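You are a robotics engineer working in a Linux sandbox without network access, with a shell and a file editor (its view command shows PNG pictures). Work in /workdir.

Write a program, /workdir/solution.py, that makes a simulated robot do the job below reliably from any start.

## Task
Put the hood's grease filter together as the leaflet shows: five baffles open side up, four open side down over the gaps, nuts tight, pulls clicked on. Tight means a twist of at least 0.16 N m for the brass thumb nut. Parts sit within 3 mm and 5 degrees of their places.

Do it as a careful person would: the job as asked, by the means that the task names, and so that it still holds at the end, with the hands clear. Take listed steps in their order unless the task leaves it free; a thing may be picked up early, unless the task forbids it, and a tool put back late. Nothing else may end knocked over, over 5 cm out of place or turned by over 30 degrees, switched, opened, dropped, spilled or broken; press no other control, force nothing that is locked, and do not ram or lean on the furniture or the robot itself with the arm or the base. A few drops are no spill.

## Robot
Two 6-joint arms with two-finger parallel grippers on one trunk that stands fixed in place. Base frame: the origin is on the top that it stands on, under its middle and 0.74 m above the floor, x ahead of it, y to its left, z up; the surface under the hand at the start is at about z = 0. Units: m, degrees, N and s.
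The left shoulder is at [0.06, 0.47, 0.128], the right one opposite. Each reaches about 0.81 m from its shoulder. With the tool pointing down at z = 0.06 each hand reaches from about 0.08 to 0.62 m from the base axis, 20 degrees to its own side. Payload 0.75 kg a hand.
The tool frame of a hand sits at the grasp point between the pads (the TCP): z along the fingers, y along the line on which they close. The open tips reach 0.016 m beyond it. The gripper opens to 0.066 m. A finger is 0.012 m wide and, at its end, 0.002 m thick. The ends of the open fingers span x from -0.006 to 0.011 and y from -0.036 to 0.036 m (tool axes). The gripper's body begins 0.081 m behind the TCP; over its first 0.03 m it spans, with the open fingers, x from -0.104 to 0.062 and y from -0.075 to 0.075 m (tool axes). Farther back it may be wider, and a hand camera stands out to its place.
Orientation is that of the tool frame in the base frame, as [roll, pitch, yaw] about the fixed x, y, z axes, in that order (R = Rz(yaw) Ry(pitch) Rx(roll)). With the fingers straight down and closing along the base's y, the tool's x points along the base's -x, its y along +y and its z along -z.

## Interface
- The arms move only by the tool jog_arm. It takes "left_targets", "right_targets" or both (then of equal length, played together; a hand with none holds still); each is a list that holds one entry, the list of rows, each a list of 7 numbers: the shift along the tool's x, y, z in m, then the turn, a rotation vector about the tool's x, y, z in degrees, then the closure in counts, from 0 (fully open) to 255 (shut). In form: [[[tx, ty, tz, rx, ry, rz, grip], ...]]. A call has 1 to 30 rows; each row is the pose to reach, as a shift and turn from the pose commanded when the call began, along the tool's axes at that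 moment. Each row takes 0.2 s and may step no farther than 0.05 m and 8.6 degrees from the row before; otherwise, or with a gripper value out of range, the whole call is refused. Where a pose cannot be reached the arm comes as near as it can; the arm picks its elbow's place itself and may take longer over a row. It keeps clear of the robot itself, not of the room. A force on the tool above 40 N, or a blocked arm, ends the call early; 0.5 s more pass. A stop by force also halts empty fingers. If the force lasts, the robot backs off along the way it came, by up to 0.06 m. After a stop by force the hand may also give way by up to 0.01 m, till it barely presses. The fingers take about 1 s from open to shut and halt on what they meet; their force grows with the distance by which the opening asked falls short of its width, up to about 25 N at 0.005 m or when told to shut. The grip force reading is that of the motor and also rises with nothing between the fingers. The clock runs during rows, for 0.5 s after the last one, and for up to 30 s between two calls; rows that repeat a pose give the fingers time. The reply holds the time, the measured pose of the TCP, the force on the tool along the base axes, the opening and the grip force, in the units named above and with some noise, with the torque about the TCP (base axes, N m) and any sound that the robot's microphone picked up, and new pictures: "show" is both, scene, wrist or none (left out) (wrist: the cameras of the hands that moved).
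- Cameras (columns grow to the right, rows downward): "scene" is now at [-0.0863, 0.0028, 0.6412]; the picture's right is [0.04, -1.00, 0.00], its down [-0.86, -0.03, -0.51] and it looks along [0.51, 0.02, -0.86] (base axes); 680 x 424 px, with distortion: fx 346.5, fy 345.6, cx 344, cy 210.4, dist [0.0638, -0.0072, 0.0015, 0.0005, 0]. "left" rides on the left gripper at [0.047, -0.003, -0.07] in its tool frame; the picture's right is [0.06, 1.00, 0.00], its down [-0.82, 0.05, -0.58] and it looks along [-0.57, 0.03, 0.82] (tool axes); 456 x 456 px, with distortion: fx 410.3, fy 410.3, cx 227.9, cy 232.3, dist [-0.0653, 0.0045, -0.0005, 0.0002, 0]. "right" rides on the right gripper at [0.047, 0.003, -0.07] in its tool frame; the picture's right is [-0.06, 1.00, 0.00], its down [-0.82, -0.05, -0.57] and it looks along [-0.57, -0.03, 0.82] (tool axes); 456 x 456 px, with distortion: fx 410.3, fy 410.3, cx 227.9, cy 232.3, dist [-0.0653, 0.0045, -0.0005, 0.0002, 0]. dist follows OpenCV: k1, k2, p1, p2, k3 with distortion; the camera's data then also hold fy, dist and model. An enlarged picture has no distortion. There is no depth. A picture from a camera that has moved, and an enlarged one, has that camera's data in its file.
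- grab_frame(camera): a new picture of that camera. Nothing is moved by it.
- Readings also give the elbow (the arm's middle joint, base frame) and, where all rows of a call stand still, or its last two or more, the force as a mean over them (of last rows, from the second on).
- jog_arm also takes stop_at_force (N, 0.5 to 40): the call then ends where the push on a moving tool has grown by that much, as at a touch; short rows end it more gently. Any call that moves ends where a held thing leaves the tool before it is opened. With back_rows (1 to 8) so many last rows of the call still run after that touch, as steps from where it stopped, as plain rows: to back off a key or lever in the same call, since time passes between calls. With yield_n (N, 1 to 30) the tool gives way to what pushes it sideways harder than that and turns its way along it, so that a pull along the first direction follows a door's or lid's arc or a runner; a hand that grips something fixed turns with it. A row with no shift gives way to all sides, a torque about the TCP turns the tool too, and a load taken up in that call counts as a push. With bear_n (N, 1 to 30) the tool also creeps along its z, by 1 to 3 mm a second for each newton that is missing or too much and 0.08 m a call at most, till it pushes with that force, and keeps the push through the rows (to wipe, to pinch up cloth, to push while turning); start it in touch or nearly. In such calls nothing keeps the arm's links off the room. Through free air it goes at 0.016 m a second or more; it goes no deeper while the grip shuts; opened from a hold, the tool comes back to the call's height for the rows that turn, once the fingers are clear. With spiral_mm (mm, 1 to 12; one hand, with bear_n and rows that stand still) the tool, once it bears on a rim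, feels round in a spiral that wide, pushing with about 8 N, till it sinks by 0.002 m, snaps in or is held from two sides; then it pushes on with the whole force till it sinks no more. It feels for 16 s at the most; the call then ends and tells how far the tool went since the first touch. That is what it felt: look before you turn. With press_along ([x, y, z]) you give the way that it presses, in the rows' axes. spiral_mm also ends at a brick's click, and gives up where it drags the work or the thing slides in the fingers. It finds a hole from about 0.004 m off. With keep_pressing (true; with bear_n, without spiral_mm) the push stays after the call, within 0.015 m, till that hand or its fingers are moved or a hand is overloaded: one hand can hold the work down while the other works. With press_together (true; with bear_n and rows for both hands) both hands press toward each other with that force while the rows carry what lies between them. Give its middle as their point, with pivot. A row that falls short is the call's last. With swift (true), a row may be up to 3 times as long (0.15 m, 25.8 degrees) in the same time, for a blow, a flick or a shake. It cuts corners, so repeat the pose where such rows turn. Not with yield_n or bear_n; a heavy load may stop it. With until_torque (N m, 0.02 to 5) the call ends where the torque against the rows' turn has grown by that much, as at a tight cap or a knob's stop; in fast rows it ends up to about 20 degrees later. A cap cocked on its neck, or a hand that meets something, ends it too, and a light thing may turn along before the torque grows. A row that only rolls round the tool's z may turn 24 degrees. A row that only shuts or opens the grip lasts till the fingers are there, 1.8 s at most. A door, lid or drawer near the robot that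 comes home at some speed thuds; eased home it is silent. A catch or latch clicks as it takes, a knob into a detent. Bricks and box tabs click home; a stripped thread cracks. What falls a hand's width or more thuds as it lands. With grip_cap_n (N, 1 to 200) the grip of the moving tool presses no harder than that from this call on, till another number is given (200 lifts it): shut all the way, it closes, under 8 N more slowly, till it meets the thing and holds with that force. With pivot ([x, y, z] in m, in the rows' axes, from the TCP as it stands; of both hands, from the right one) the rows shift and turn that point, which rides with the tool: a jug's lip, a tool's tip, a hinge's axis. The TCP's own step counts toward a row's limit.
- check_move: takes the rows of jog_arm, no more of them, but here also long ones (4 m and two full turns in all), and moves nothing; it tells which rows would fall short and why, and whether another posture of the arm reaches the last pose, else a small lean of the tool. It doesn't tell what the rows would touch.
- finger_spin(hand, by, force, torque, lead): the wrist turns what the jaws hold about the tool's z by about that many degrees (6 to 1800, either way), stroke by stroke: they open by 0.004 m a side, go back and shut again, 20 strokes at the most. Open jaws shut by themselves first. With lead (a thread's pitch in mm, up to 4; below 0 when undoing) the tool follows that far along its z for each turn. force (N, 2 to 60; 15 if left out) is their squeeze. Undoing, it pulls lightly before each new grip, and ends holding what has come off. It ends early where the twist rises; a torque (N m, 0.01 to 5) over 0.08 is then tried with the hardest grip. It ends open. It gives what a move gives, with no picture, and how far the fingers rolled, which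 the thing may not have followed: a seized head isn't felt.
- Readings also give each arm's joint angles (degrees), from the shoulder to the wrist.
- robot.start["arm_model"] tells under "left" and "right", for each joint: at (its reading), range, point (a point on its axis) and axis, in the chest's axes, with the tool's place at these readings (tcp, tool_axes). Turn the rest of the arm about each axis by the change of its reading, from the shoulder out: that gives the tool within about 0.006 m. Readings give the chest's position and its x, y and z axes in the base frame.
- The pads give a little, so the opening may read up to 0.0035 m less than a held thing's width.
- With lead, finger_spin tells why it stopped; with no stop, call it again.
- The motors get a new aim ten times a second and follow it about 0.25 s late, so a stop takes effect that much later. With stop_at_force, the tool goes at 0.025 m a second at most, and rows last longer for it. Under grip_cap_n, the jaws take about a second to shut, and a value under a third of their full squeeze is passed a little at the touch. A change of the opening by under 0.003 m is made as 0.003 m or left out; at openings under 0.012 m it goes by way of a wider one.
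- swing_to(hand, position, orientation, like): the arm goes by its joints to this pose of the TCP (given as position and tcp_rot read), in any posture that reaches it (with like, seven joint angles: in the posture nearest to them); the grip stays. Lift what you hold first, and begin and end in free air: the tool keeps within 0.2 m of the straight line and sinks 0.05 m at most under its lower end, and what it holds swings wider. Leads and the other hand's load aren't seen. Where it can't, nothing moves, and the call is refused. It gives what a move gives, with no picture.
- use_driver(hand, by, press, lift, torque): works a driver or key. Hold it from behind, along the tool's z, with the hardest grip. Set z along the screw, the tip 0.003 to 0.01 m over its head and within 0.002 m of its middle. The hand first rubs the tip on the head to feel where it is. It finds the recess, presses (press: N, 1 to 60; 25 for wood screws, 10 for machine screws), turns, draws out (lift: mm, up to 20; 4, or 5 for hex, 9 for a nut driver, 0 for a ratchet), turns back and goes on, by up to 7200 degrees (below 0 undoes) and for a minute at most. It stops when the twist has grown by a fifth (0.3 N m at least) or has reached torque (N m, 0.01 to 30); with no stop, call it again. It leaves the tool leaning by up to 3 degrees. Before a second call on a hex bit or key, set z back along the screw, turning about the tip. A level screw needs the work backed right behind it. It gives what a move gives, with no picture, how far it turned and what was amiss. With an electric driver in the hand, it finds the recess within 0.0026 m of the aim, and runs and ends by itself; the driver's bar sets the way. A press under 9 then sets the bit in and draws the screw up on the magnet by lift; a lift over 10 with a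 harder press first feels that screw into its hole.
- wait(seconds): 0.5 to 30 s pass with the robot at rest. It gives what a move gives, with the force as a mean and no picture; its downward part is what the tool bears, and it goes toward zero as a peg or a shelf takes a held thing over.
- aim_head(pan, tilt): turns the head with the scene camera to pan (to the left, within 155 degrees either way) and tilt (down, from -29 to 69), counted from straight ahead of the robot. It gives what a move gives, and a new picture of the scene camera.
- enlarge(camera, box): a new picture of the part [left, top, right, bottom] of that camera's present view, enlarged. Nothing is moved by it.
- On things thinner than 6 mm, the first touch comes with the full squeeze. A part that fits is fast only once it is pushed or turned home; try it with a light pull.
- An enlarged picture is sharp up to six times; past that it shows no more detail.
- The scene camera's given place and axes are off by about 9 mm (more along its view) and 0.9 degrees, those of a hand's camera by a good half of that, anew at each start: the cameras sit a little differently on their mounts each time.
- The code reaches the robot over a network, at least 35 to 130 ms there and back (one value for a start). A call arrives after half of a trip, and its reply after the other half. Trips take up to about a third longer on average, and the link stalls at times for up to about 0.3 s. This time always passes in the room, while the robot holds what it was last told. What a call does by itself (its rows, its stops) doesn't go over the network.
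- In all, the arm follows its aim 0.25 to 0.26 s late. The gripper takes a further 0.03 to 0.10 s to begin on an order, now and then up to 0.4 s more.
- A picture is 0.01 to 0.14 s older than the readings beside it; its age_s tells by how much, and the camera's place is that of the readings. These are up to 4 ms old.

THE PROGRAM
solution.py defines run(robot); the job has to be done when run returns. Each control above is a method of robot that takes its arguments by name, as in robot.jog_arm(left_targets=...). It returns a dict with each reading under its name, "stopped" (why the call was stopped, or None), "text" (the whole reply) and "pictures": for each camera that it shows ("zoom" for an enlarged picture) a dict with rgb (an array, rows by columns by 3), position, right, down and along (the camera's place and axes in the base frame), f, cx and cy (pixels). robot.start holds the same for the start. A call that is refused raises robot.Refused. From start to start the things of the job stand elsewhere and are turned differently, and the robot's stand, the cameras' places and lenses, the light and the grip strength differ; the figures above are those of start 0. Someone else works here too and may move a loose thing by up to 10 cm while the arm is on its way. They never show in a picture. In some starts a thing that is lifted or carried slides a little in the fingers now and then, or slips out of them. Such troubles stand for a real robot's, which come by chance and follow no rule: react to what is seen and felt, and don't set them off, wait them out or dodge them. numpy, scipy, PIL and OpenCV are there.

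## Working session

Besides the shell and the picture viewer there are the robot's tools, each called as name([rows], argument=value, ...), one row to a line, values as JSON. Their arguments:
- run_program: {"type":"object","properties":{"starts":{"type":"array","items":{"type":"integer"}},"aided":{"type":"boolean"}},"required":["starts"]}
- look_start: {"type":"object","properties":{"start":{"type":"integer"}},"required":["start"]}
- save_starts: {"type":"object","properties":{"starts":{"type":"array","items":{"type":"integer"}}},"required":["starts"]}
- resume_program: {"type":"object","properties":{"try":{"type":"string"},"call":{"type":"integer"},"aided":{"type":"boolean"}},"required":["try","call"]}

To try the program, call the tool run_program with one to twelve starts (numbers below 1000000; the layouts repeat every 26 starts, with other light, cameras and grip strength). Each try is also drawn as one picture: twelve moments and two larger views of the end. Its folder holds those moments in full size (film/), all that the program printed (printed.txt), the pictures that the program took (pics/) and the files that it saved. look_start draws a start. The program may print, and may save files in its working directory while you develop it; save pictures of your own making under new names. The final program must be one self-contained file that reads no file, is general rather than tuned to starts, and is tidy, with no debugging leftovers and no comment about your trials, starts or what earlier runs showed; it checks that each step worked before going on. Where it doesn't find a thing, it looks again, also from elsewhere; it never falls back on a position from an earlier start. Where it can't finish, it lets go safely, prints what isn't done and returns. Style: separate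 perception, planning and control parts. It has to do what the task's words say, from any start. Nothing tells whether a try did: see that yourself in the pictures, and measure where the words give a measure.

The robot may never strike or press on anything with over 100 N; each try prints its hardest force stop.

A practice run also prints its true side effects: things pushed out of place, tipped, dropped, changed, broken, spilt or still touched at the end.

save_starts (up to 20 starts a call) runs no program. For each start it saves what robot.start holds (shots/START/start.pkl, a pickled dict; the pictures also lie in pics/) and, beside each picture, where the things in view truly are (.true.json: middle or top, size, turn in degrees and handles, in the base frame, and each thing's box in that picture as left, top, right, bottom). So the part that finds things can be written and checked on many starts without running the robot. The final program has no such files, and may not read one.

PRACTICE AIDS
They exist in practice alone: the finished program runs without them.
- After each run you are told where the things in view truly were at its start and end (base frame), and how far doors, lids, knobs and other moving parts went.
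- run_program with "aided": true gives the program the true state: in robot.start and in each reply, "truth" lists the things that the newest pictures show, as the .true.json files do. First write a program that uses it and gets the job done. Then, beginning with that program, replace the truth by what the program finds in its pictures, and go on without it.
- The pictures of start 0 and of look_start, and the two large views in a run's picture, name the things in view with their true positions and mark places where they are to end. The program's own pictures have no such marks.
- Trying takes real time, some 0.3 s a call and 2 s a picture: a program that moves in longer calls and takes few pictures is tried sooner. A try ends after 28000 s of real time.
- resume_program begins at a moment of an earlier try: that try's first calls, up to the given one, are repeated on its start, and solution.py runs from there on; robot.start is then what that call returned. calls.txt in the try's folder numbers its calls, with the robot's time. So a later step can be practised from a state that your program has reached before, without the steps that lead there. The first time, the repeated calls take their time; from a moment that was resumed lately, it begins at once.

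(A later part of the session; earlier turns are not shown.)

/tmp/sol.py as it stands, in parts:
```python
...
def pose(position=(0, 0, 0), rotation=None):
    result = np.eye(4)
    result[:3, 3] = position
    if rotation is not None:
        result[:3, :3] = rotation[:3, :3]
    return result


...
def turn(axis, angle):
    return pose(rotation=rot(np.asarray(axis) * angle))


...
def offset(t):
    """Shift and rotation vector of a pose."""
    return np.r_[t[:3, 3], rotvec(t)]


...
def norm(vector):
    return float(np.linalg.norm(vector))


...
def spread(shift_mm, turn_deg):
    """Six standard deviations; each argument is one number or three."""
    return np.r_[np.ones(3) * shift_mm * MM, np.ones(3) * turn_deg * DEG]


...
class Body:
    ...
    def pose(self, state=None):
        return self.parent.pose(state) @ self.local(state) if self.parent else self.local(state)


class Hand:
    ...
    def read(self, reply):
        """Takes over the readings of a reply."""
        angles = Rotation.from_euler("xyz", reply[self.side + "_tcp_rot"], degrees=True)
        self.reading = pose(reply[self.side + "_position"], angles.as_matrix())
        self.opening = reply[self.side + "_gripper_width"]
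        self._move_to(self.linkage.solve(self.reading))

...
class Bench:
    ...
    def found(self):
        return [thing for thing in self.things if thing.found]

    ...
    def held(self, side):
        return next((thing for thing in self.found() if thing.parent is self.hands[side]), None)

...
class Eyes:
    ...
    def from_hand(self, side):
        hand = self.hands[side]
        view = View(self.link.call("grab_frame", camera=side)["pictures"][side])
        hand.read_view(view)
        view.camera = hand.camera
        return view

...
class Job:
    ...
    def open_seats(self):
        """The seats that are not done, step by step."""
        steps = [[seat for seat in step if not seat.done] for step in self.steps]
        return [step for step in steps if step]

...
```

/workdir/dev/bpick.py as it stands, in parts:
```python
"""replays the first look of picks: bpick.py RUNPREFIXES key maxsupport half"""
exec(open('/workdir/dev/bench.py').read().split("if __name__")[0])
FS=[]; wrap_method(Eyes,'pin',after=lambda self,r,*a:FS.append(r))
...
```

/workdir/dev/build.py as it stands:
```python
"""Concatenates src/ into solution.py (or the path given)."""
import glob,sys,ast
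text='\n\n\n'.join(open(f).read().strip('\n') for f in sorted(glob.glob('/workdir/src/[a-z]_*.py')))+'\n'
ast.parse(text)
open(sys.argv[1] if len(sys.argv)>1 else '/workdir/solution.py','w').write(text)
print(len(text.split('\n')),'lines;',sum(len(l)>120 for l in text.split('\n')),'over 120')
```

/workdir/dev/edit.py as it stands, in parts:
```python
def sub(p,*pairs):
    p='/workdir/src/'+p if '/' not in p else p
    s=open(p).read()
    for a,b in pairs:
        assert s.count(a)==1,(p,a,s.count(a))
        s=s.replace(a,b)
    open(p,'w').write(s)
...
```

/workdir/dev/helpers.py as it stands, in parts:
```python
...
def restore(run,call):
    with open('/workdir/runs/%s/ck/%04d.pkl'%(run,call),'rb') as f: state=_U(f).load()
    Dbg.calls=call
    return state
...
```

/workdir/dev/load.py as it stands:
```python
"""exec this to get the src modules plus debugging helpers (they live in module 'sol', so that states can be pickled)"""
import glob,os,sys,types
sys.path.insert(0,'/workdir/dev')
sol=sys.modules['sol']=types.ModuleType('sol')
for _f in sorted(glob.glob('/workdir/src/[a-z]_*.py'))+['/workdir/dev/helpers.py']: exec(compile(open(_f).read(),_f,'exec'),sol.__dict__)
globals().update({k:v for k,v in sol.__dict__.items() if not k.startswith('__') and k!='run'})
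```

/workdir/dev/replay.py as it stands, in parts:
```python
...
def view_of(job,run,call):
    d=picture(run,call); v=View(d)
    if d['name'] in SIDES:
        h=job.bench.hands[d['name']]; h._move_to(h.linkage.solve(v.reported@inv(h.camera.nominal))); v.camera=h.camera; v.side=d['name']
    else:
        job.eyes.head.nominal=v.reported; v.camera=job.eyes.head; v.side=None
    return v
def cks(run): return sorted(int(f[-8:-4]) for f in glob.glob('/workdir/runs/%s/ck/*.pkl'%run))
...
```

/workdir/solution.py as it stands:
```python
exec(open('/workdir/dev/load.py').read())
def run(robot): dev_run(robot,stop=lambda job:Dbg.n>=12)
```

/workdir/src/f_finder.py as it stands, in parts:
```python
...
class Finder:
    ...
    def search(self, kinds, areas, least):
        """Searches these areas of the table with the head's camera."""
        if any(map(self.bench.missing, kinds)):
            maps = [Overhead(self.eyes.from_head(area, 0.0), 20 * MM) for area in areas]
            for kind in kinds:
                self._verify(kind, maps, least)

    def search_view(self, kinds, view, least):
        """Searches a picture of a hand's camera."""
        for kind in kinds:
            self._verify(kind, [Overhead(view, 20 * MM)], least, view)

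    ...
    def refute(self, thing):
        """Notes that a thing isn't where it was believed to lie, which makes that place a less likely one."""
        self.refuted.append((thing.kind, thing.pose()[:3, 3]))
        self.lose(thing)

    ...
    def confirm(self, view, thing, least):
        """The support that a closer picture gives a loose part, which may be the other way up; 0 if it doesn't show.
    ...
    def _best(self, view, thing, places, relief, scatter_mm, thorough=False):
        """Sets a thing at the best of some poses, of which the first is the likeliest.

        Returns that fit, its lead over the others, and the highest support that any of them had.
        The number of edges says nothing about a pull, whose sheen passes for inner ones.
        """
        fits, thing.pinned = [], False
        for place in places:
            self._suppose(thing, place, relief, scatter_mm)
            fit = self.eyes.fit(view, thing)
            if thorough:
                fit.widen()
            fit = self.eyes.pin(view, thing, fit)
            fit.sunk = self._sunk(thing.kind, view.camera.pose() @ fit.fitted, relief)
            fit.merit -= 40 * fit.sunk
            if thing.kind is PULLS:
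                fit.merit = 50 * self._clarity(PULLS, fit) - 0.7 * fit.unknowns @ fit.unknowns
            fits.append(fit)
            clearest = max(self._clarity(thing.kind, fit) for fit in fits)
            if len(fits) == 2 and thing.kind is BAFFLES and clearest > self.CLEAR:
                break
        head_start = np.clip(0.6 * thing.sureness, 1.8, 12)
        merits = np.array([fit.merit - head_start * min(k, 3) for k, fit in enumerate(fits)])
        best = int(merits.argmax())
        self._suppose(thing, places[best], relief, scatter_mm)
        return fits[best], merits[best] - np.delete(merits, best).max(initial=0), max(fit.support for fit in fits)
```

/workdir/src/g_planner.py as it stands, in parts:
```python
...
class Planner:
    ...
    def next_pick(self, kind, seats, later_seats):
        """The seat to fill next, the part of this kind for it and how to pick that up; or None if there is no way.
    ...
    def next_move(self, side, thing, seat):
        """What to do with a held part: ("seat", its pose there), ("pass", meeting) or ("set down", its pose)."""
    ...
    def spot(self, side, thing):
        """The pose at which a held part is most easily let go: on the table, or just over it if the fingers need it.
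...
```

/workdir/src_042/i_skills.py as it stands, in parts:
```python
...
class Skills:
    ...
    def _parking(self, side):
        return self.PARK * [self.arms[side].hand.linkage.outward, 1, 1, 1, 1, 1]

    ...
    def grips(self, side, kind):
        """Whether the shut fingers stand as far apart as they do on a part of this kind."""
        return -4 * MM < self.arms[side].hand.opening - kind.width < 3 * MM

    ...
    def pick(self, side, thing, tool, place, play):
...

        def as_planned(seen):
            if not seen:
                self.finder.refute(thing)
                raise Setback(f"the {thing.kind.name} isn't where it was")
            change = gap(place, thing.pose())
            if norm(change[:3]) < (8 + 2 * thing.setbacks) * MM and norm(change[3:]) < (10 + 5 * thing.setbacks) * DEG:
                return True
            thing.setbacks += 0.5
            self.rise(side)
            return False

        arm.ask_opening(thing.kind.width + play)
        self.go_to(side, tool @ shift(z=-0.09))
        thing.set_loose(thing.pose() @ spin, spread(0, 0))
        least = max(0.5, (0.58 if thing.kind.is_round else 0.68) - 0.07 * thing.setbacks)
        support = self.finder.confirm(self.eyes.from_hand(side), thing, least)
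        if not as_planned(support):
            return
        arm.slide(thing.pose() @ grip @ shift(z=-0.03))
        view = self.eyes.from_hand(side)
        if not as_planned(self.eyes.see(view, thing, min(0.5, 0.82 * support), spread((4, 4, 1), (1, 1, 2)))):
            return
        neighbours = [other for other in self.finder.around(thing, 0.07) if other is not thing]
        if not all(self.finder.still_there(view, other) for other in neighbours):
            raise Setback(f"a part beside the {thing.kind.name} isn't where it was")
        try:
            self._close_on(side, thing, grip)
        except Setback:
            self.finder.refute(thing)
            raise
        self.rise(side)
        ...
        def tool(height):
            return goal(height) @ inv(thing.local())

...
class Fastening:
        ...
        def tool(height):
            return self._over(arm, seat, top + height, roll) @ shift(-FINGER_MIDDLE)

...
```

```bash
cd /workdir/dev; export OMP_NUM_THREADS=1 OPENBLAS_NUM_THREADS=1; cat > /tmp/x.py <<'EOF'
from edit import *
sub('f_finder.py',
('''            if thing.kind is PULLS:
                fit.merit = 50''','''            if thing.kind is PULLS and len(places) == 2:
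                fit.merit = 50'''),
('''        The number of edges says nothing about a pull, whose sheen passes for inner ones.
''','''        Between the two ways up of a pull the number of edges doesn't count, since its sheen passes for inner ones.
'''))
sub('i_skills.py',
('''        def as_planned(seen):
            if not seen:
                self.finder.refute(thing)
''','''        def as_planned(view, seen):
            if not seen:
                self.finder.refute(thing)
                self.finder.search_view([thing.kind] * thing.kind.is_round, view, 0.62)
'''),
('''        support = self.finder.confirm(self.eyes.from_hand(side), thing, least)
        if not as_planned(support):
''','''        view = self.eyes.from_hand(side)
        support = self.finder.confirm(view, thing, least)
        if not as_planned(view, support):
'''),
('''        if not as_planned(self.eyes.see(view, thing,''','''        if not as_planned(view, self.eyes.see(view, thing,'''))
EOF
PYTHONPATH=. python3 /tmp/x.py
for h in 0 1; do python3 bpick.py 039,040,042 'pull' 1 $h > /tmp/b$h.txt 2>&1 & done; wait; cat /tmp/b0.txt /tmp/b1.txt | grep "FLIP\| t[0-9][0-9]" | cut -c1-170
cat > /tmp/p3.py <<'EOF'
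exec(open('/workdir/dev/bench.py').read().split("if __name__")[0])
job=restore('042_start270',893); pl=job.planner; side='right'; thing=job.bench.held(side); seat=job.seat
m,plan=pl.next_move(side,thing,seat); print(m,P(plan[0]),mmd(offset(plan[2]@turn(Y,math.pi))))
print('spot',P(pl.spot(side,thing)))
for kind in PULLS,NUTS:
  thing.kind=kind
  for a in (45,60,75,82.5,90,97.5,105,120,150,-45,-60,-75,-90,-97.5,-105):
    thing.put(thing.parent,inv(kind.grips[list(ALL_ROUND).index(a)]),spread(1,1))
    try: m,plan=pl.next_move(side,thing,seat); r=m+(' '+P(plan) if m!='pass' else '')
    except Setback as e: r='NOWAY'
    try: s=P(pl.spot(side,thing))
    except Setback as e: s='NOSPOT'
    print(kind.name,a,r,'| spot',s)
job=restore('042_start270',885); p=job.planner.next_pick(PULLS,job.open_seats()[0],[]); print(p.side,mmd(offset(inv(p.place)@p.tool@turn(Y,math.pi))))
# wrist discovery on close views
for run,call in (('042_start270',887),('042_start272',786),('040_start218',840),('042_start268',841),('042_start263',439),('042_start261',723),('040_start229',871)):
    K=cks(run); job=restore(run,max(k for k in K if k<call)); Dbg.robot=None; v=view_of(job,run,call); job.bench.hands[v.side].opening=0.038; job.bench.hands[OTHER[v.side]].joints=job.skills._parking(OTHER[v.side])
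    t=min([t for t in job.bench.found() if t.kind.is_round and not t.parent],key=lambda t:norm(t.pose()[:3,3]-job.bench.hands[v.side].pose()[:3,3])); old=P(t.pose())
    job.finder.refute(t); t0=time.time(); job.finder.search_view([t.kind],v,0.62); print(run,call,t.kind.name,old,'->',t.found and P(t.pose()),'%.0fs'%(time.time()-t0))
EOF
python3 /tmp/p3.py
```

```text
202 938 pull t179 old ok 0.86 -> 0.86 [-2.3  1.  -0. ] FLIP | 0.45/e106/m24/d0.53 0.86/e67/m48/d0.68 0.2s
220 847 pull t179 old ok 0.83 -> 0.83 [ 1.1  0.1 -0.1]  | 0.83/e80/m52/d0.87 0.70/e47/m43/d0.79 0.2s
225 890 pull t180 old ok 1.00 -> 1.00 [-1.4 -1.4 -0.2] FLIP | 0.52/e75/m33/d0.77 1.00/e44/m59/d0.84 0.2s
229 871 pull t179 old ok 0.63 -> 0.66 [ 0.5 -1.7 -0.3]  | 0.66/e59/m43/d0.89 0.48/e34/m35/d0.90 0.66/e59/m43/d0.89 0.48/e34/m35/d0.90 0.7s
184 919 pull t179 old ok 1.00 -> 1.00 [-1.  -0.8 -0.2] FLIP | 0.42/e66/m29/d0.79 1.00/e35/m61/d0.91 0.2s
184 931 pull t179 old ok 1.00 -> 1.00 [ 0.1  0.2 -0.2] FLIP | 0.46/e66/m32/d0.83 1.00/e36/m61/d0.90 0.2s
207 857 pull t178 old ok 0.85 -> 0.87 [ 1.1 -1.4 -0.3] FLIP | 0.49/e94/m31/d0.75 0.87/e59/m50/d0.78 0.2s
218 840 pull t97 old NO 0.49 -> 0.70 [-3.6 -1.6 -7. ]  | 0.54/e111/m33/d0.74 0.45/e108/m4/d0.02 0.70/e115/m36/d0.70 0.52/e98/m9/d0.02 0.8s
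218 848 pull t96 old ok 0.63 -> 0.70 [-4.6  0.4 -6. ]  | 0.70/e109/m37/d0.70 0.55/e101/m9/d-0.01 0.70/e112/m37/d0.70 0.57/e99/m10/d-0.01 0.8s
268 847 pull t179 old ok 0.93 -> 0.93 [-1.1  0.5 -0.1] FLIP | 0.61/e96/m32/d0.53 0.93/e65/m50/d0.64 0.2s
268 859 pull t178 old ok 0.91 -> 0.91 [-0.8  0.  -0.1] FLIP | 0.54/e95/m28/d0.55 0.91/e63/m50/d0.66 0.2s
268 871 pull t177 old ok 0.77 -> 0.99 [-1.9 -0.3 -0.3] FLIP | 0.77/e77/m45/d0.81 0.99/e42/m57/d0.80 0.2s
268 928 pull t10 old ok 0.99 -> 0.99 [-2.  -1.2 -3.3]  | 0.99/e45/m59/d0.85 0.64/e79/m40/d0.86 0.2s
270 887 pull t96 old ok 0.62 -> 0.64 [-1.3 -0.6 -0.9]  | 0.64/e113/m40/d0.77 0.45/e110/m0/d0.04 0.64/e113/m40/d0.77 0.51/e114/m10/d0.10 0.7s
272 786 pull t179 old ok 0.82 -> 0.82 [ 0.1 -0.3 -0.1]  | 0.82/e81/m52/d0.90 0.60/e49/m39/d0.81 0.2s
pass (332 47 163.5 yaw 82.4 tilt 122.3) [ 4.  0. 16.  0. -0.  0.]
spot (302 -276 27.0 yaw 179.9 tilt 112.4)
pull 45 pass | spot (302 -276 28.1 yaw 30.0 tilt 0.0)
pull 60 pass | spot (302 -276 25.8 yaw 0.0 tilt 60.0)
pull 75 pass | spot (302 -276 23.7 yaw 0.0 tilt 75.0)
pull 82.5 NOWAY | spot (302 -276 24.1 yaw 0.0 tilt 82.5)
pull 90 NOWAY | spot (302 -276 24.4 yaw 0.0 tilt 90.0)
pull 97.5 pass | spot (302 -276 25.5 yaw 180.0 tilt 97.5)
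pull 105 pass | spot (302 -276 26.4 yaw 180.0 tilt 105.0)
pull 120 pass | spot (302 -276 27.5 yaw 180.0 tilt 120.0)
pull 150 pass | spot (302 -276 27.7 yaw 180.0 tilt 150.0)
pull -45 pass | spot (122 0 19.0 yaw 120.0 tilt 0.0)
pull -60 pass | spot (302 -276 25.8 yaw 0.0 tilt 60.0)
pull -75 pass | spot (302 -276 23.7 yaw 0.0 tilt 75.0)
pull -90 NOWAY | spot (302 -276 24.4 yaw 0.0 tilt 90.0)
pull -97.5 NOWAY | spot (302 -276 25.5 yaw 180.0 tilt 97.5)
pull -105 pass | spot (302 -276 26.4 yaw 180.0 tilt 105.0)
thumb nut 45 pass | spot (302 -276 20.6 yaw -90.0 tilt 0.0)
thumb nut 60 pass | spot (302 -276 24.7 yaw 0.0 tilt 60.0)
thumb nut 75 pass | spot (302 -276 25.1 yaw 0.0 tilt 75.0)
thumb nut 82.5 pass | spot (302 -276 25.1 yaw 0.0 tilt 82.5)
thumb nut 90 NOWAY | spot (302 -276 24.8 yaw 0.0 tilt 90.0)
thumb nut 97.5 pass | spot (302 -276 25.4 yaw 180.0 tilt 97.5)
thumb nut 105 pass | spot (302 -276 25.7 yaw 180.0 tilt 105.0)
thumb nut 120 pass | spot (302 -276 25.8 yaw 180.0 tilt 120.0)
thumb nut 150 pass | spot (302 -276 23.6 yaw 180.0 tilt 150.0)
thumb nut -45 pass | spot (122 0 11.5 yaw 120.0 tilt 0.0)
thumb nut -60 pass | spot (302 -276 24.7 yaw 0.0 tilt 60.0)
thumb nut -75 pass | spot (302 -276 25.1 yaw 0.0 tilt 75.0)
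thumb nut -90 NOWAY | spot (302 -276 24.8 yaw 0.0 tilt 90.0)
thumb nut -97.5 pass | spot (302 -276 25.4 yaw 180.0 tilt 97.5)
thumb nut -105 pass | spot (302 -276 25.7 yaw 180.0 tilt 105.0)
right [  7.5   0.   -4.    0.  120.    0. ]
042_start270 887 pull (195 -353 12.4 yaw -64.6 tilt 96.1) -> (194 -353 11.1 yaw 70.5 tilt 92.4) 1s
042_start272 786 pull (264 -473 13.9 yaw 0.0 tilt 179.4) -> (264 -473 14.0 yaw -0.0 tilt 179.5) 1s
040_start218 840 pull (193 -350 13.2 yaw -58.4 tilt 96.6) -> (189 -352 6.5 yaw 19.7 tilt 95.2) 1s
042_start268 841 pull (182 72 14.0 yaw -15.0 tilt 0.0) -> (184 72 14.2 yaw -0.0 tilt 179.3) 1s
042_start263 439 thumb nut (359 -480 6.5 yaw 0.0 tilt 0.5) -> False 0sTraceback (most recent call last):
  File "/tmp/p3.py", line 17, in <module>
    K=cks(run); job=restore(run,max(k for k in K if k<call)); Dbg.robot=None; v=view_of(job,run,call); job.bench.hands[v.side].opening=0.038; job.bench.hands[OTHER[v.side]].joints=job.skills._parking(OTHER[v.side])
                                                                                ~~~~~~~^^^^^^^^^^^^^^
  File "<string>", line 10, in view_of
  File "<string>", line 6, in picture
KeyError: 723
```

```bash
cd /workdir; for f in runs/042*/log.txt; do echo -n "${f:14:3}: "; grep "tightened" $f | awk '{printf "%s ", $4}'; grep END $f; echo; done | grep -v "^$"; ls runs/042_start261; sed -n 1,12p runs/042_start261/printed.txt; cat src/h_arm.py
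```

```text
261: 0.30 0.26 0.27 0.26 [901 1368s] END real 3149 ['388484'] []
262: 0.29 0.28 0.29 0.27 [902 1352s] END real 3180 ['411984'] []
263: 0.33 0.31 0.30 0.29 [892 1364s] END real 3083 ['440284'] []
264: [1082 1947s] END real 3891 ['454440'] [1, 4, 2]
265: 0.30 0.27 0.32 0.29 [864 1369s] END real 3071 ['403856'] []
266: 0.28 0.30 0.32 0.30 [870 1342s] END real 3143 ['408816'] []
267: 0.27 0.30 0.26 0.34 [1005 1476s] END real 3470 ['427880'] []
268: 0.31 0.30 0.29 0.33 [964 1463s] END real 3213 ['390744'] []
269: 0.29 0.29 0.28 0.27 [864 1312s] END real 3008 ['409960'] []
270: 0.31 0.27 0.30 0.31 
271: 0.34 0.30 0.39 0.38 [889 1340s] END real 3169 ['420276'] []
272: 0.27 0.28 0.29 0.27 [832 1256s] END real 2839 ['409876'] []
calls.txt
ck
film
film.png
fits
log.txt
pics
printed.txt
solution.py
The grease filter is put together.
# ======================================================================================
# Control: one arm
# ======================================================================================

class Link:
    """Passes calls to the robot and their readings to the hands, and counts the snaps that are heard."""

    def __init__(self, robot, hands):
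        self.robot, self.hands, self.reply = robot, hands, robot.start
        self.snaps = 0

    def call(self, name, **arguments):
        try:
            reply = getattr(self.robot, name)(**arguments)
        except self.robot.Refused as refusal:
            raise Setback(f"{name} was refused: {refusal}") from refusal
        self.snaps += any(line.startswith("heard") and ("snap" in line or "click" in line)
                          for line in reply["text"].splitlines())
        if "left_position" in reply:
            self.reply = reply
            for hand in self.hands.values():
                hand.read(reply)
        return reply


class Arm:
    """Moves one arm. Its joints are soft and rub, so each command allows for the sag and friction expected.

    `goal` holds the joint angles at which it is meant to be, and `aim` the pose last commanded for them.
    """

    ROW_SHIFT, ROW_TURN, ROW_ROLL = 0.042, 7.4 * DEG, 23 * DEG
    OUT_OF_REACH = "out of reach"

    def __init__(self, link, hand):
        self.link, self.hand, self.side = link, hand, hand.side
        self.closure, self.load = 0, 0.0
        self.bias = np.zeros(6)
        self.lose_track()

    def softness(self, joints):
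        """How far each joint rests beyond its command, and by how much friction can hold it to either side."""
        torques = self.hand.linkage.weight_torques(joints, self.load)
        sag = np.radians([0, 0.133, 0.16, 0.6, 0.6, 0] * torques) + self.bias
        return sag, np.radians([0.13, 0.15 + 0.07 * abs(torques[1]), 0.4, 0.17, 0.25, 0.15])

    def lose_track(self):
        """Guesses the commanded pose from the readings, after a call that went its own way."""
        self.goal = self.hand.joints
        self.aim = self.hand.linkage.tool(self.goal - self.softness(self.goal)[0])
        self.tracked = False

    def regain_track(self):
        """Sets the commanded pose outright. The tool has to be in free air."""
        angles = Rotation.from_matrix(self.aim[:3, :3]).as_euler("xyz", degrees=True)
        reply = self.link.call("swing_to", hand=self.side, position=self.aim[:3, 3].tolist(),
                               orientation=angles.tolist(), like=self.link.reply[self.side + "_joint angles"])
        if reply["stopped"]:
            self.lose_track()
            raise Setback(f"the {self.side} arm stopped: {reply['stopped']}")
        self.tracked = True

    def _jog(self, steps, **options):
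        rows = [[*map(float, step[:3]), *(float(angle) / DEG for angle in step[3:]), self.closure] for step in steps]
        reply = self.link.call("jog_arm", **{self.side + "_targets": [rows]}, **options)
        return reply["stopped"] or (self.OUT_OF_REACH if self.OUT_OF_REACH in reply["text"] else None)

    def _play(self, commands):
        """Sends joint commands as rows."""
        rows = waypoints([self.aim, *map(self.hand.linkage.tool, commands)], 48 * MM, 8.3 * DEG)
        for first in range(0, len(rows), 21):
            poses = rows[first:first + 21]
            stopped = self._jog([offset(inv(self.aim) @ p) for p in poses])
            if stopped:
                self.lose_track()
                trouble = Shortfall if stopped == self.OUT_OF_REACH else Setback
                raise trouble(f"the {self.side} arm stopped: {stopped}")
            self.aim = poses[-1]

    def follow(self, path, pace=1.0):
        """Runs along a list of joint angles, with a gentle start and stop."""
        path = np.vstack([self.goal, *path])
        steps = [gap(a, b) for a, b in itertools.pairwise(map(self.hand.linkage.tool, path))]
        rows = np.cumsum([0] + [1e-6 + max(norm(s[:3]) / self.ROW_SHIFT, norm(s[3:]) / self.ROW_TURN) for s in steps])
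        count = math.ceil(rows[-1] / pace) + 2
        speeds = np.minimum(np.minimum(np.arange(count) + 1, count - np.arange(count)), 3)
        marks = np.cumsum(np.r_[0, speeds]) / speeds.sum() * rows[-1]
        points = np.column_stack([np.interp(marks, rows, angles) for angles in path.T])
        commands = []
        for before, joints in itertools.pairwise(points):
            sag, friction = self.softness(joints)
            commands.append(joints - sag + friction * np.tanh((joints - before) / (0.03 * DEG)))
        self.goal = path[-1]
        self._play(commands)

    def intended(self):
        """The true pose at which the tool is meant to be."""
        return self.hand.links(self.goal)[2]

    def slide(self, *targets, pace=0.5):
        """Moves the tool along straight lines through true poses."""
        poses = waypoints([self.intended(), *targets], 10 * MM, 3 * DEG)
        self.follow([self.hand.joints_for(self.hand.leaned(tool)) for tool in poses], pace)

    def learn_sag(self):
        """Takes in by how much the joints missed their goal. The tool has to be in free air."""
        self.bias += 0.6 * np.clip(self.hand.joints - self.goal, -0.8 * DEG, 0.8 * DEG)
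        self.goal = self.hand.joints

    def settle(self, target):
        """Slides to a pose in free air, and corrects until the readings agree with it."""
        for _ in range(4):
            self.slide(target, pace=0.25)
            miss = gap(target, self.hand.pose())
            self.learn_sag()
            if abs(miss[2]) < 2 * MM and norm(miss[:2]) < 2.5 * MM:
                break

    def roll(self, angle, pace=1.0, **options):
        """Rolls the tool about its own axis. Returns whether it was stopped on the way."""
        count, before = min(math.ceil(abs(angle) / self.ROW_ROLL / pace), 30), self.hand.joints
        stopped = self._jog([np.r_[0, 0, 0, 0, 0, share] for share in np.linspace(0, angle, count + 1)[1:]], **options)
        if stopped:
            self.aim, self.tracked = self.hand.linkage.tool(np.r_[before[:5], self.hand.joints[5]]), False
            self.goal = np.r_[self.goal[:5], self.hand.joints[5]]
        else:
            self.aim = self.aim @ turn(Z, angle)
            self.goal = self.goal + [0, 0, 0, 0, 0, angle]
        return bool(stopped)

    def twist(self):
        """The torque that resists a forward roll, in N m, with the wrist's own friction."""
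        return -float(self.hand.reading[:3, 2] @ self.link.reply[self.side + "_ft_torque"])

    def push(self):
        """The force with which the tool bears down, in N, with the joints' friction."""
        return self.link.reply[self.side + "_force"][2]

    def ask_opening(self, width):
        """Sets the opening that the next rows ask for."""
        self.closure = int(np.clip(round(255 * (1 - width / FULL_OPENING)), 0, 255))

    def open_to(self, width):
        self.ask_opening(width)
        if self._jog([np.zeros(6)]):
            self.lose_track()
```

```bash
cd /workdir; python3 dev/build.py; wc -l solution.py; ls src; diff -rq src src_042; ls runs | tail -3; free -m
```

```text
2793 lines; 0 over 120
2792 solution.py
a_geometry.py
b_models.py
c_fit.py
d_belief.py
e_eyes.py
f_finder.py
g_planner.py
h_arm.py
i_skills.py
j_job.py
Files src/f_finder.py and src_042/f_finder.py differ
Files src/g_planner.py and src_042/g_planner.py differ
Files src/i_skills.py and src_042/i_skills.py differ
042_start270
042_start271
042_start272
               total        used        free      shared  buff/cache   available
Mem:            3984         446        3133          13         700        3538
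Swap:              0           0           0
```

```bash
cd /workdir; cat dev/build.py; cat src/j_job.py
```

```text
"""Concatenates src/ into solution.py (or the path given)."""
import glob,sys,ast
text='\n\n\n'.join(open(f).read().strip('\n') for f in sorted(glob.glob('/workdir/src/[a-z]_*.py')))+'\n'
ast.parse(text)
open(sys.argv[1] if len(sys.argv)>1 else '/workdir/solution.py','w').write(text)
print(len(text.split('\n')),'lines;',sum(len(l)>120 for l in text.split('\n')),'over 120')
# ======================================================================================
# The job
# ======================================================================================

class Job:
    """Works through the leaflet's steps, one move at a time, and plans anew after each."""

    MOST_SETBACKS, MOST_MOVES = 10, 24
    PARTS = (BARS, MATS, BAFFLES, EDGEWISE, NUTS, PULLS)
    # The opening at which the fingers are looked at too (mm), the point of the frame, the distance, yaw and lean.
    CALIBRATION_VIEWS = ((66, (0, 0.05), 0.34, 0, 10), (50, (0.02, 0.02), 0.26, -40, 5),
                         (None, (0.06, 0.08), 0.22, 35, -5), (None, (-0.06, 0.06), 0.22, -80, 15),
                         (None, (0.03, 0.1), 0.2, 0, -10))
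    # The points of each arm's half of the table at which its camera looks for a part that the head doesn't find.
    LOOKOUTS = ((0.13, 0.63), (0.4, 0.6), (0.6, 0.35), (0.35, 0.33), (0.1, 0.2), (0.32, 0.05))

    def __init__(self, robot):
        self.bench = Bench(robot.start)
        link = Link(robot, self.bench.hands)
        self.eyes = Eyes(link, self.bench)
        self.finder, self.planner = Finder(self.eyes), Planner(self.bench)
        self.skills = Skills(link, self.bench, self.eyes, self.finder, self.planner)
        self.fastening = Fastening(self.skills)
        self.steps = leaflet_steps()
        self.prepared, self.drawn = 0, False
        self.thing = self.seat = self.troubled = None
        self.searched_for, self.setbacks_in_hand = set(), 0

    def open_seats(self):
        """The seats that are not done, step by step."""
        steps = [[seat for seat in step if not seat.done] for step in self.steps]
        return [step for step in steps if step]

    def work(self):
        """Goes on until all is done, or until one seat has taken too many tries."""
        preparations = [self.find_frame, *(functools.partial(self.calibrate, side) for side in SIDES), self.survey,
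                        self.draw_frame]
        setbacks = moves = 0
        while self.open_seats() and setbacks <= self.MOST_SETBACKS and moves <= self.MOST_MOVES:
            left = sum(map(len, self.open_seats())) - self.prepared
            try:
                if self.prepared < len(preparations):
                    preparations[self.prepared]()
                    self.prepared += 1
                else:
                    self.advance()
            except Setback as setback:
                print(f"Trying again: {setback}.")
                setbacks += 1
                self.recover()
            moves += 1
            if sum(map(len, self.open_seats())) - self.prepared < left:
                setbacks = moves = 0

    def finish(self):
        """Puts down what is still held, takes the hands away and tells what isn't done."""
        for side in SIDES:
            for _ in range(3):
                try:
                    if thing := self.bench.held(side):
                        self.skills.set_down(side, thing, self.planner.spot(side, thing))
                    self.skills.park(side)
                    break
                except Setback:
                    self.recover()
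        undone = [seat.name for step in self.open_seats() for seat in step]
        print("Not done: " + ", ".join(undone) + "." if undone else "The grease filter is put together.")

    # --- getting ready

    def find_frame(self):
        self.skills.park(*SIDES)
        middle = [box((0.15, 0.55), (-0.33, 0.33), (0,))]
        for areas, least in (middle, 0.75), (Finder.TILES, 0.7), (middle, 0.62):
            self.finder.search([FRAMES], areas, least)
        if not self.bench.frame.found:
            raise Setback("the frame doesn't show")
        if not self.bench.leaflet.found:
            self.finder.find_leaflet()

    def calibrate(self, side):
        """Looks at the frame from several postures, which shows how the arm and its camera truly stand."""
        arm = self.skills.arms[side]
        outward, seen = arm.hand.linkage.outward, 0
        for opening, (x, y), distance, yaw, lean in self.CALIBRATION_VIEWS:
            point = carry(self.bench.frame.pose(), [(x, y * outward, 0.02)])[0]
            arm.ask_opening(opening * MM if opening else FULL_OPENING)
            self.skills.go_to(side, self.planner.viewpoint(side, point, distance, [yaw * outward * DEG], lean * DEG))
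            view = self.eyes.from_hand(side)
            if opening:
                self.eyes.see_fingers(view, side)
            seen += self.eyes.see_from_afar(view, self.bench.frame, 0.63)
        if seen < 4:
            arm.hand.forget()
            raise Setback(f"the {side} hand's camera doesn't show the frame")

    def survey(self):
        self.skills.park(*SIDES)
        self.finder.search(self.PARTS, Finder.TILES, 0.7)
        self.bench.fixtures += [(BAR_RESTS, bar.pose()) for bar in self.bench.loose(BARS)]

    def draw_frame(self):
        plan = self.planner.frame_pull()
        if plan and not self.drawn:
            self.drawn = True
            self.skills.draw_frame(*plan)

    # --- the work

    def advance(self):
        """Makes the next move: fastens a part that lies on its seat, goes on with a held one, or picks one up."""
        seats, *later = self.open_seats()
        laid = next((seat for seat in seats if seat.thing), None)
        side = next((side for side in SIDES if self.bench.held(side)), None)
        if not self.bench.frame.found:
            self.find_frame()
        elif laid:
            self.thing = laid.thing
            (self.fastening.screw if laid.kind is NUTS else self.fastening.press)(laid)
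        elif side:
            self.carry_on(side, self.bench.held(side), self.seat)
        elif self.troubled or self.finder.lost:
            self.take_stock(seats)
        else:
            self.fetch(seats, sum(later, []))

    def fetch(self, seats, later_seats):
        kind = seats[0].kind
        self.look_for(kind)
        pick = self.planner.next_pick(EDGEWISE, seats, []) or self.planner.next_pick(kind, seats, later_seats)
        if not pick:
            for thing in self.bench.loose(kind) + self.bench.loose(EDGEWISE):
                self.finder.refute(thing)
            raise Setback(f"no {kind.name} is to be seen that can be taken and brought to its seat")
        self.seat, self.thing, self.setbacks_in_hand = pick.seat, pick.thing, 0
        self.skills.pick(pick.side, pick.thing, pick.tool, pick.place, pick.play)

    def carry_on(self, side, thing, seat):
        """Takes a held part one move nearer to its seat.

        One that keeps giving trouble, or that lay on its side, is laid down and found anew.
        """
        if self.setbacks_in_hand >= 2 or thing.kind is EDGEWISE:
            self.setbacks_in_hand = 0
            self.skills.set_down(side, thing, self.planner.spot(side, thing))
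            self.finder.lose(thing)
            return
        move, plan = self.planner.next_move(side, thing, seat)
        if move == "pass":
            self.skills.pass_on(side, thing, *plan)
        elif move == "set down":
            self.skills.set_down(side, thing, plan)
        else:
            self.skills.lay_in(side, thing, seat, plan)

    def take_stock(self, seats):
        """After a setback, checks the parts near it and searches for those that have gone from their places."""
        self.skills.park(*SIDES)
        self.skills.check_frame()
        troubled, self.troubled = self.troubled, None
        if troubled and not troubled.parent:
            if self.seat in seats and self.finder.in_seat(troubled, self.seat):
                self.seat.take(troubled)
            for thing in self.finder.around(troubled, 0.11):
                self.finder.still_there(self.skills.overview(thing), thing)
        lost = [(thing.kind, thing.pose()[:3, 3] * [1, 1, 0]) for thing in self.finder.lost if not thing.found]
        self.finder.lost = []
        areas = [point + box((-0.22, 0.22), (-0.24, 0.24), (0,)) for _, point in lost]
        self.finder.search(self.alike(*(kind for kind, _ in lost)), areas, 0.68)
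        for (kind, point), yaw in itertools.product(lost[:2], (0, 90 * DEG)):
            self.look_down(self.planner.nearest_side(point), kind, point, yaw, 0.68)
        for thing in self.finder.askew():
            self.skills.examine(thing)

    def alike(self, *kinds):
        """The kinds as which parts of these kinds may be found."""
        return [other for other in self.PARTS if any(other.name == kind.name for kind in kinds)]

    def look_down(self, side, kind, point, yaw, least):
        """Searches around a point with a hand's camera, if a part of this kind is missing."""
        if self.bench.missing(kind):
            view = self.skills.look_at(side, point, 0.34, yaw + np.arange(8) * 45 * DEG, 15 * DEG)
            self.finder.search_view(self.alike(kind), view, least)

    def look_for(self, kind):
        """Searches for the missing parts of a kind: all over with the head's camera, then with the hands' cameras."""
        missing = self.bench.missing(kind)
        if not missing or (self.bench.loose(kind) and self.searched_for.issuperset(missing)):
            return
        self.skills.park(*SIDES)
        self.finder.search(self.alike(kind), Finder.TILES, 0.68)
        for (x, y), side in itertools.product(self.LOOKOUTS, SIDES[::-1]):
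            self.look_down(side, kind, np.array([x, y * self.bench.hands[side].linkage.outward, 0]), 0, 0.62)
        if self.bench.missing(kind):
            self.skills.park(*SIDES)
            self.finder.search(self.alike(kind), Finder.TILES, 0.55)
        for thing in self.finder.askew():
            self.skills.examine(thing)
        self.searched_for = set(self.bench.missing(kind))

    def recover(self):
        """Brings both hands into free air after a setback, and notes a part that has left the fingers."""
        if self.thing:
            self.thing.setbacks += 1
            self.troubled = self.thing
            self.setbacks_in_hand += 1
        for side in sorted(SIDES, key=lambda side: self.bench.held(side) is not None):
            try:
                self.skills.get_clear(side)
            except Setback as setback:
                print(f"While getting clear, {setback}.")


def run(robot):
    job = Job(robot)
    job.work()
    job.finish()
```

```bash
cd /workdir; cat > /tmp/unused.py <<'E'
import ast,re,collections,sys
src=open('/workdir/solution.py').read()
t=ast.parse(src)
defs=[]
for n in ast.walk(t):
    if isinstance(n,(ast.FunctionDef,ast.ClassDef)): defs.append(n.name)
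for n in t.body:
    if isinstance(n,ast.Assign):
        for x in ast.walk(n):
            if isinstance(x,ast.Name) and isinstance(x.ctx,ast.Store): defs.append(x.id)
    if isinstance(n,(ast.Import,ast.ImportFrom)):
        for a in n.names: defs.append((a.asname or a.name).split('.')[0])
    if isinstance(n,ast.ClassDef):
        for m in n.body:
            if isinstance(m,ast.Assign):
                for x in ast.walk(m):
                    if isinstance(x,ast.Name) and isinstance(x.ctx,ast.Store): defs.append(x.id)
words=collections.Counter(re.findall(r'[A-Za-z_]\w*',src))
print('unused',[d for d in set(defs) if words[d]<2])
# attributes stored but never loaded
st=set();ld=set()
for n in ast.walk(t):
    if isinstance(n,ast.Attribute): (st if isinstance(n.ctx,ast.Store) else ld).add(n.attr)
print('attr never read',st-ld)
# undefined names
import builtins
glob=set(dir(builtins))
for n in ast.walk(t):
    if isinstance(n,(ast.FunctionDef,ast.ClassDef)): glob.add(n.name)
    if isinstance(n,ast.Name) and isinstance(n.ctx,ast.Store): glob.add(n.id)
    if isinstance(n,ast.arg): glob.add(n.arg)
    if isinstance(n,ast.ExceptHandler) and n.name: glob.add(n.name)
    if isinstance(n,(ast.Import,ast.ImportFrom)):
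        for a in n.names: glob.add((a.asname or a.name).split('.')[0])
print('undefined',{n.id for n in ast.walk(t) if isinstance(n,ast.Name) and isinstance(n.ctx,ast.Load) and n.id not in glob})
# unused locals / args
for f in ast.walk(t):
    if isinstance(f,ast.FunctionDef):
        s=set();l=set()
        for n in ast.walk(f):
            if isinstance(n,ast.Name): (s if isinstance(n.ctx,ast.Store) else l).add(n.id)
            if isinstance(n,ast.arg): s.add(n.arg)
        u=s-l-{'_','self','cls'}
        if u: print('local unused',f.name,u)
print([l for l in src.split('\n') if re.search(r'print\(|open\(',l)])
E
python3 /tmp/unused.py; rm -rf src_043; cp -r src src_043; cp solution.py sol_043.py; head -40 solution.py
```

```text
unused []
attr never read set()
undefined set()
local unused see_fingers {'state'}
['                print(f"Trying again: {setback}.")', '        print("Not done: " + ", ".join(undone) + "." if undone else "The grease filter is put together.")', '                print(f"While getting clear, {setback}.")']
"""Assembles the cooker hood's grease filter with two arms.

Perception fits models of the parts to the pictures, and keeps one belief about the things and the robot's own errors.
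Planning chooses the part, the hand, the grip and the path. Control carries out each step and checks its result.
The job goes through the leaflet's steps, and plans anew after every move and every setback.

Lengths are in metres, angles in radians unless a name says otherwise, and a pose is a 4 x 4 matrix.
"""
import collections
import contextlib
import copy
import functools
import itertools
import math

import cv2
import numpy as np
from scipy.optimize import linear_sum_assignment
from scipy.spatial import ConvexHull
from scipy.spatial.transform import Rotation

MM = 0.001
DEG = math.pi / 180
X, Y, Z = np.eye(3)
SIDES = ("left", "right")


# ======================================================================================
# Geometry
# ======================================================================================

def rot(vector):
    """Rotation matrix of a rotation vector."""
    return cv2.Rodrigues(np.asarray(vector, float))[0]


def rotvec(matrix):
    return Rotation.from_matrix(matrix[:3, :3]).as_rotvec()
```

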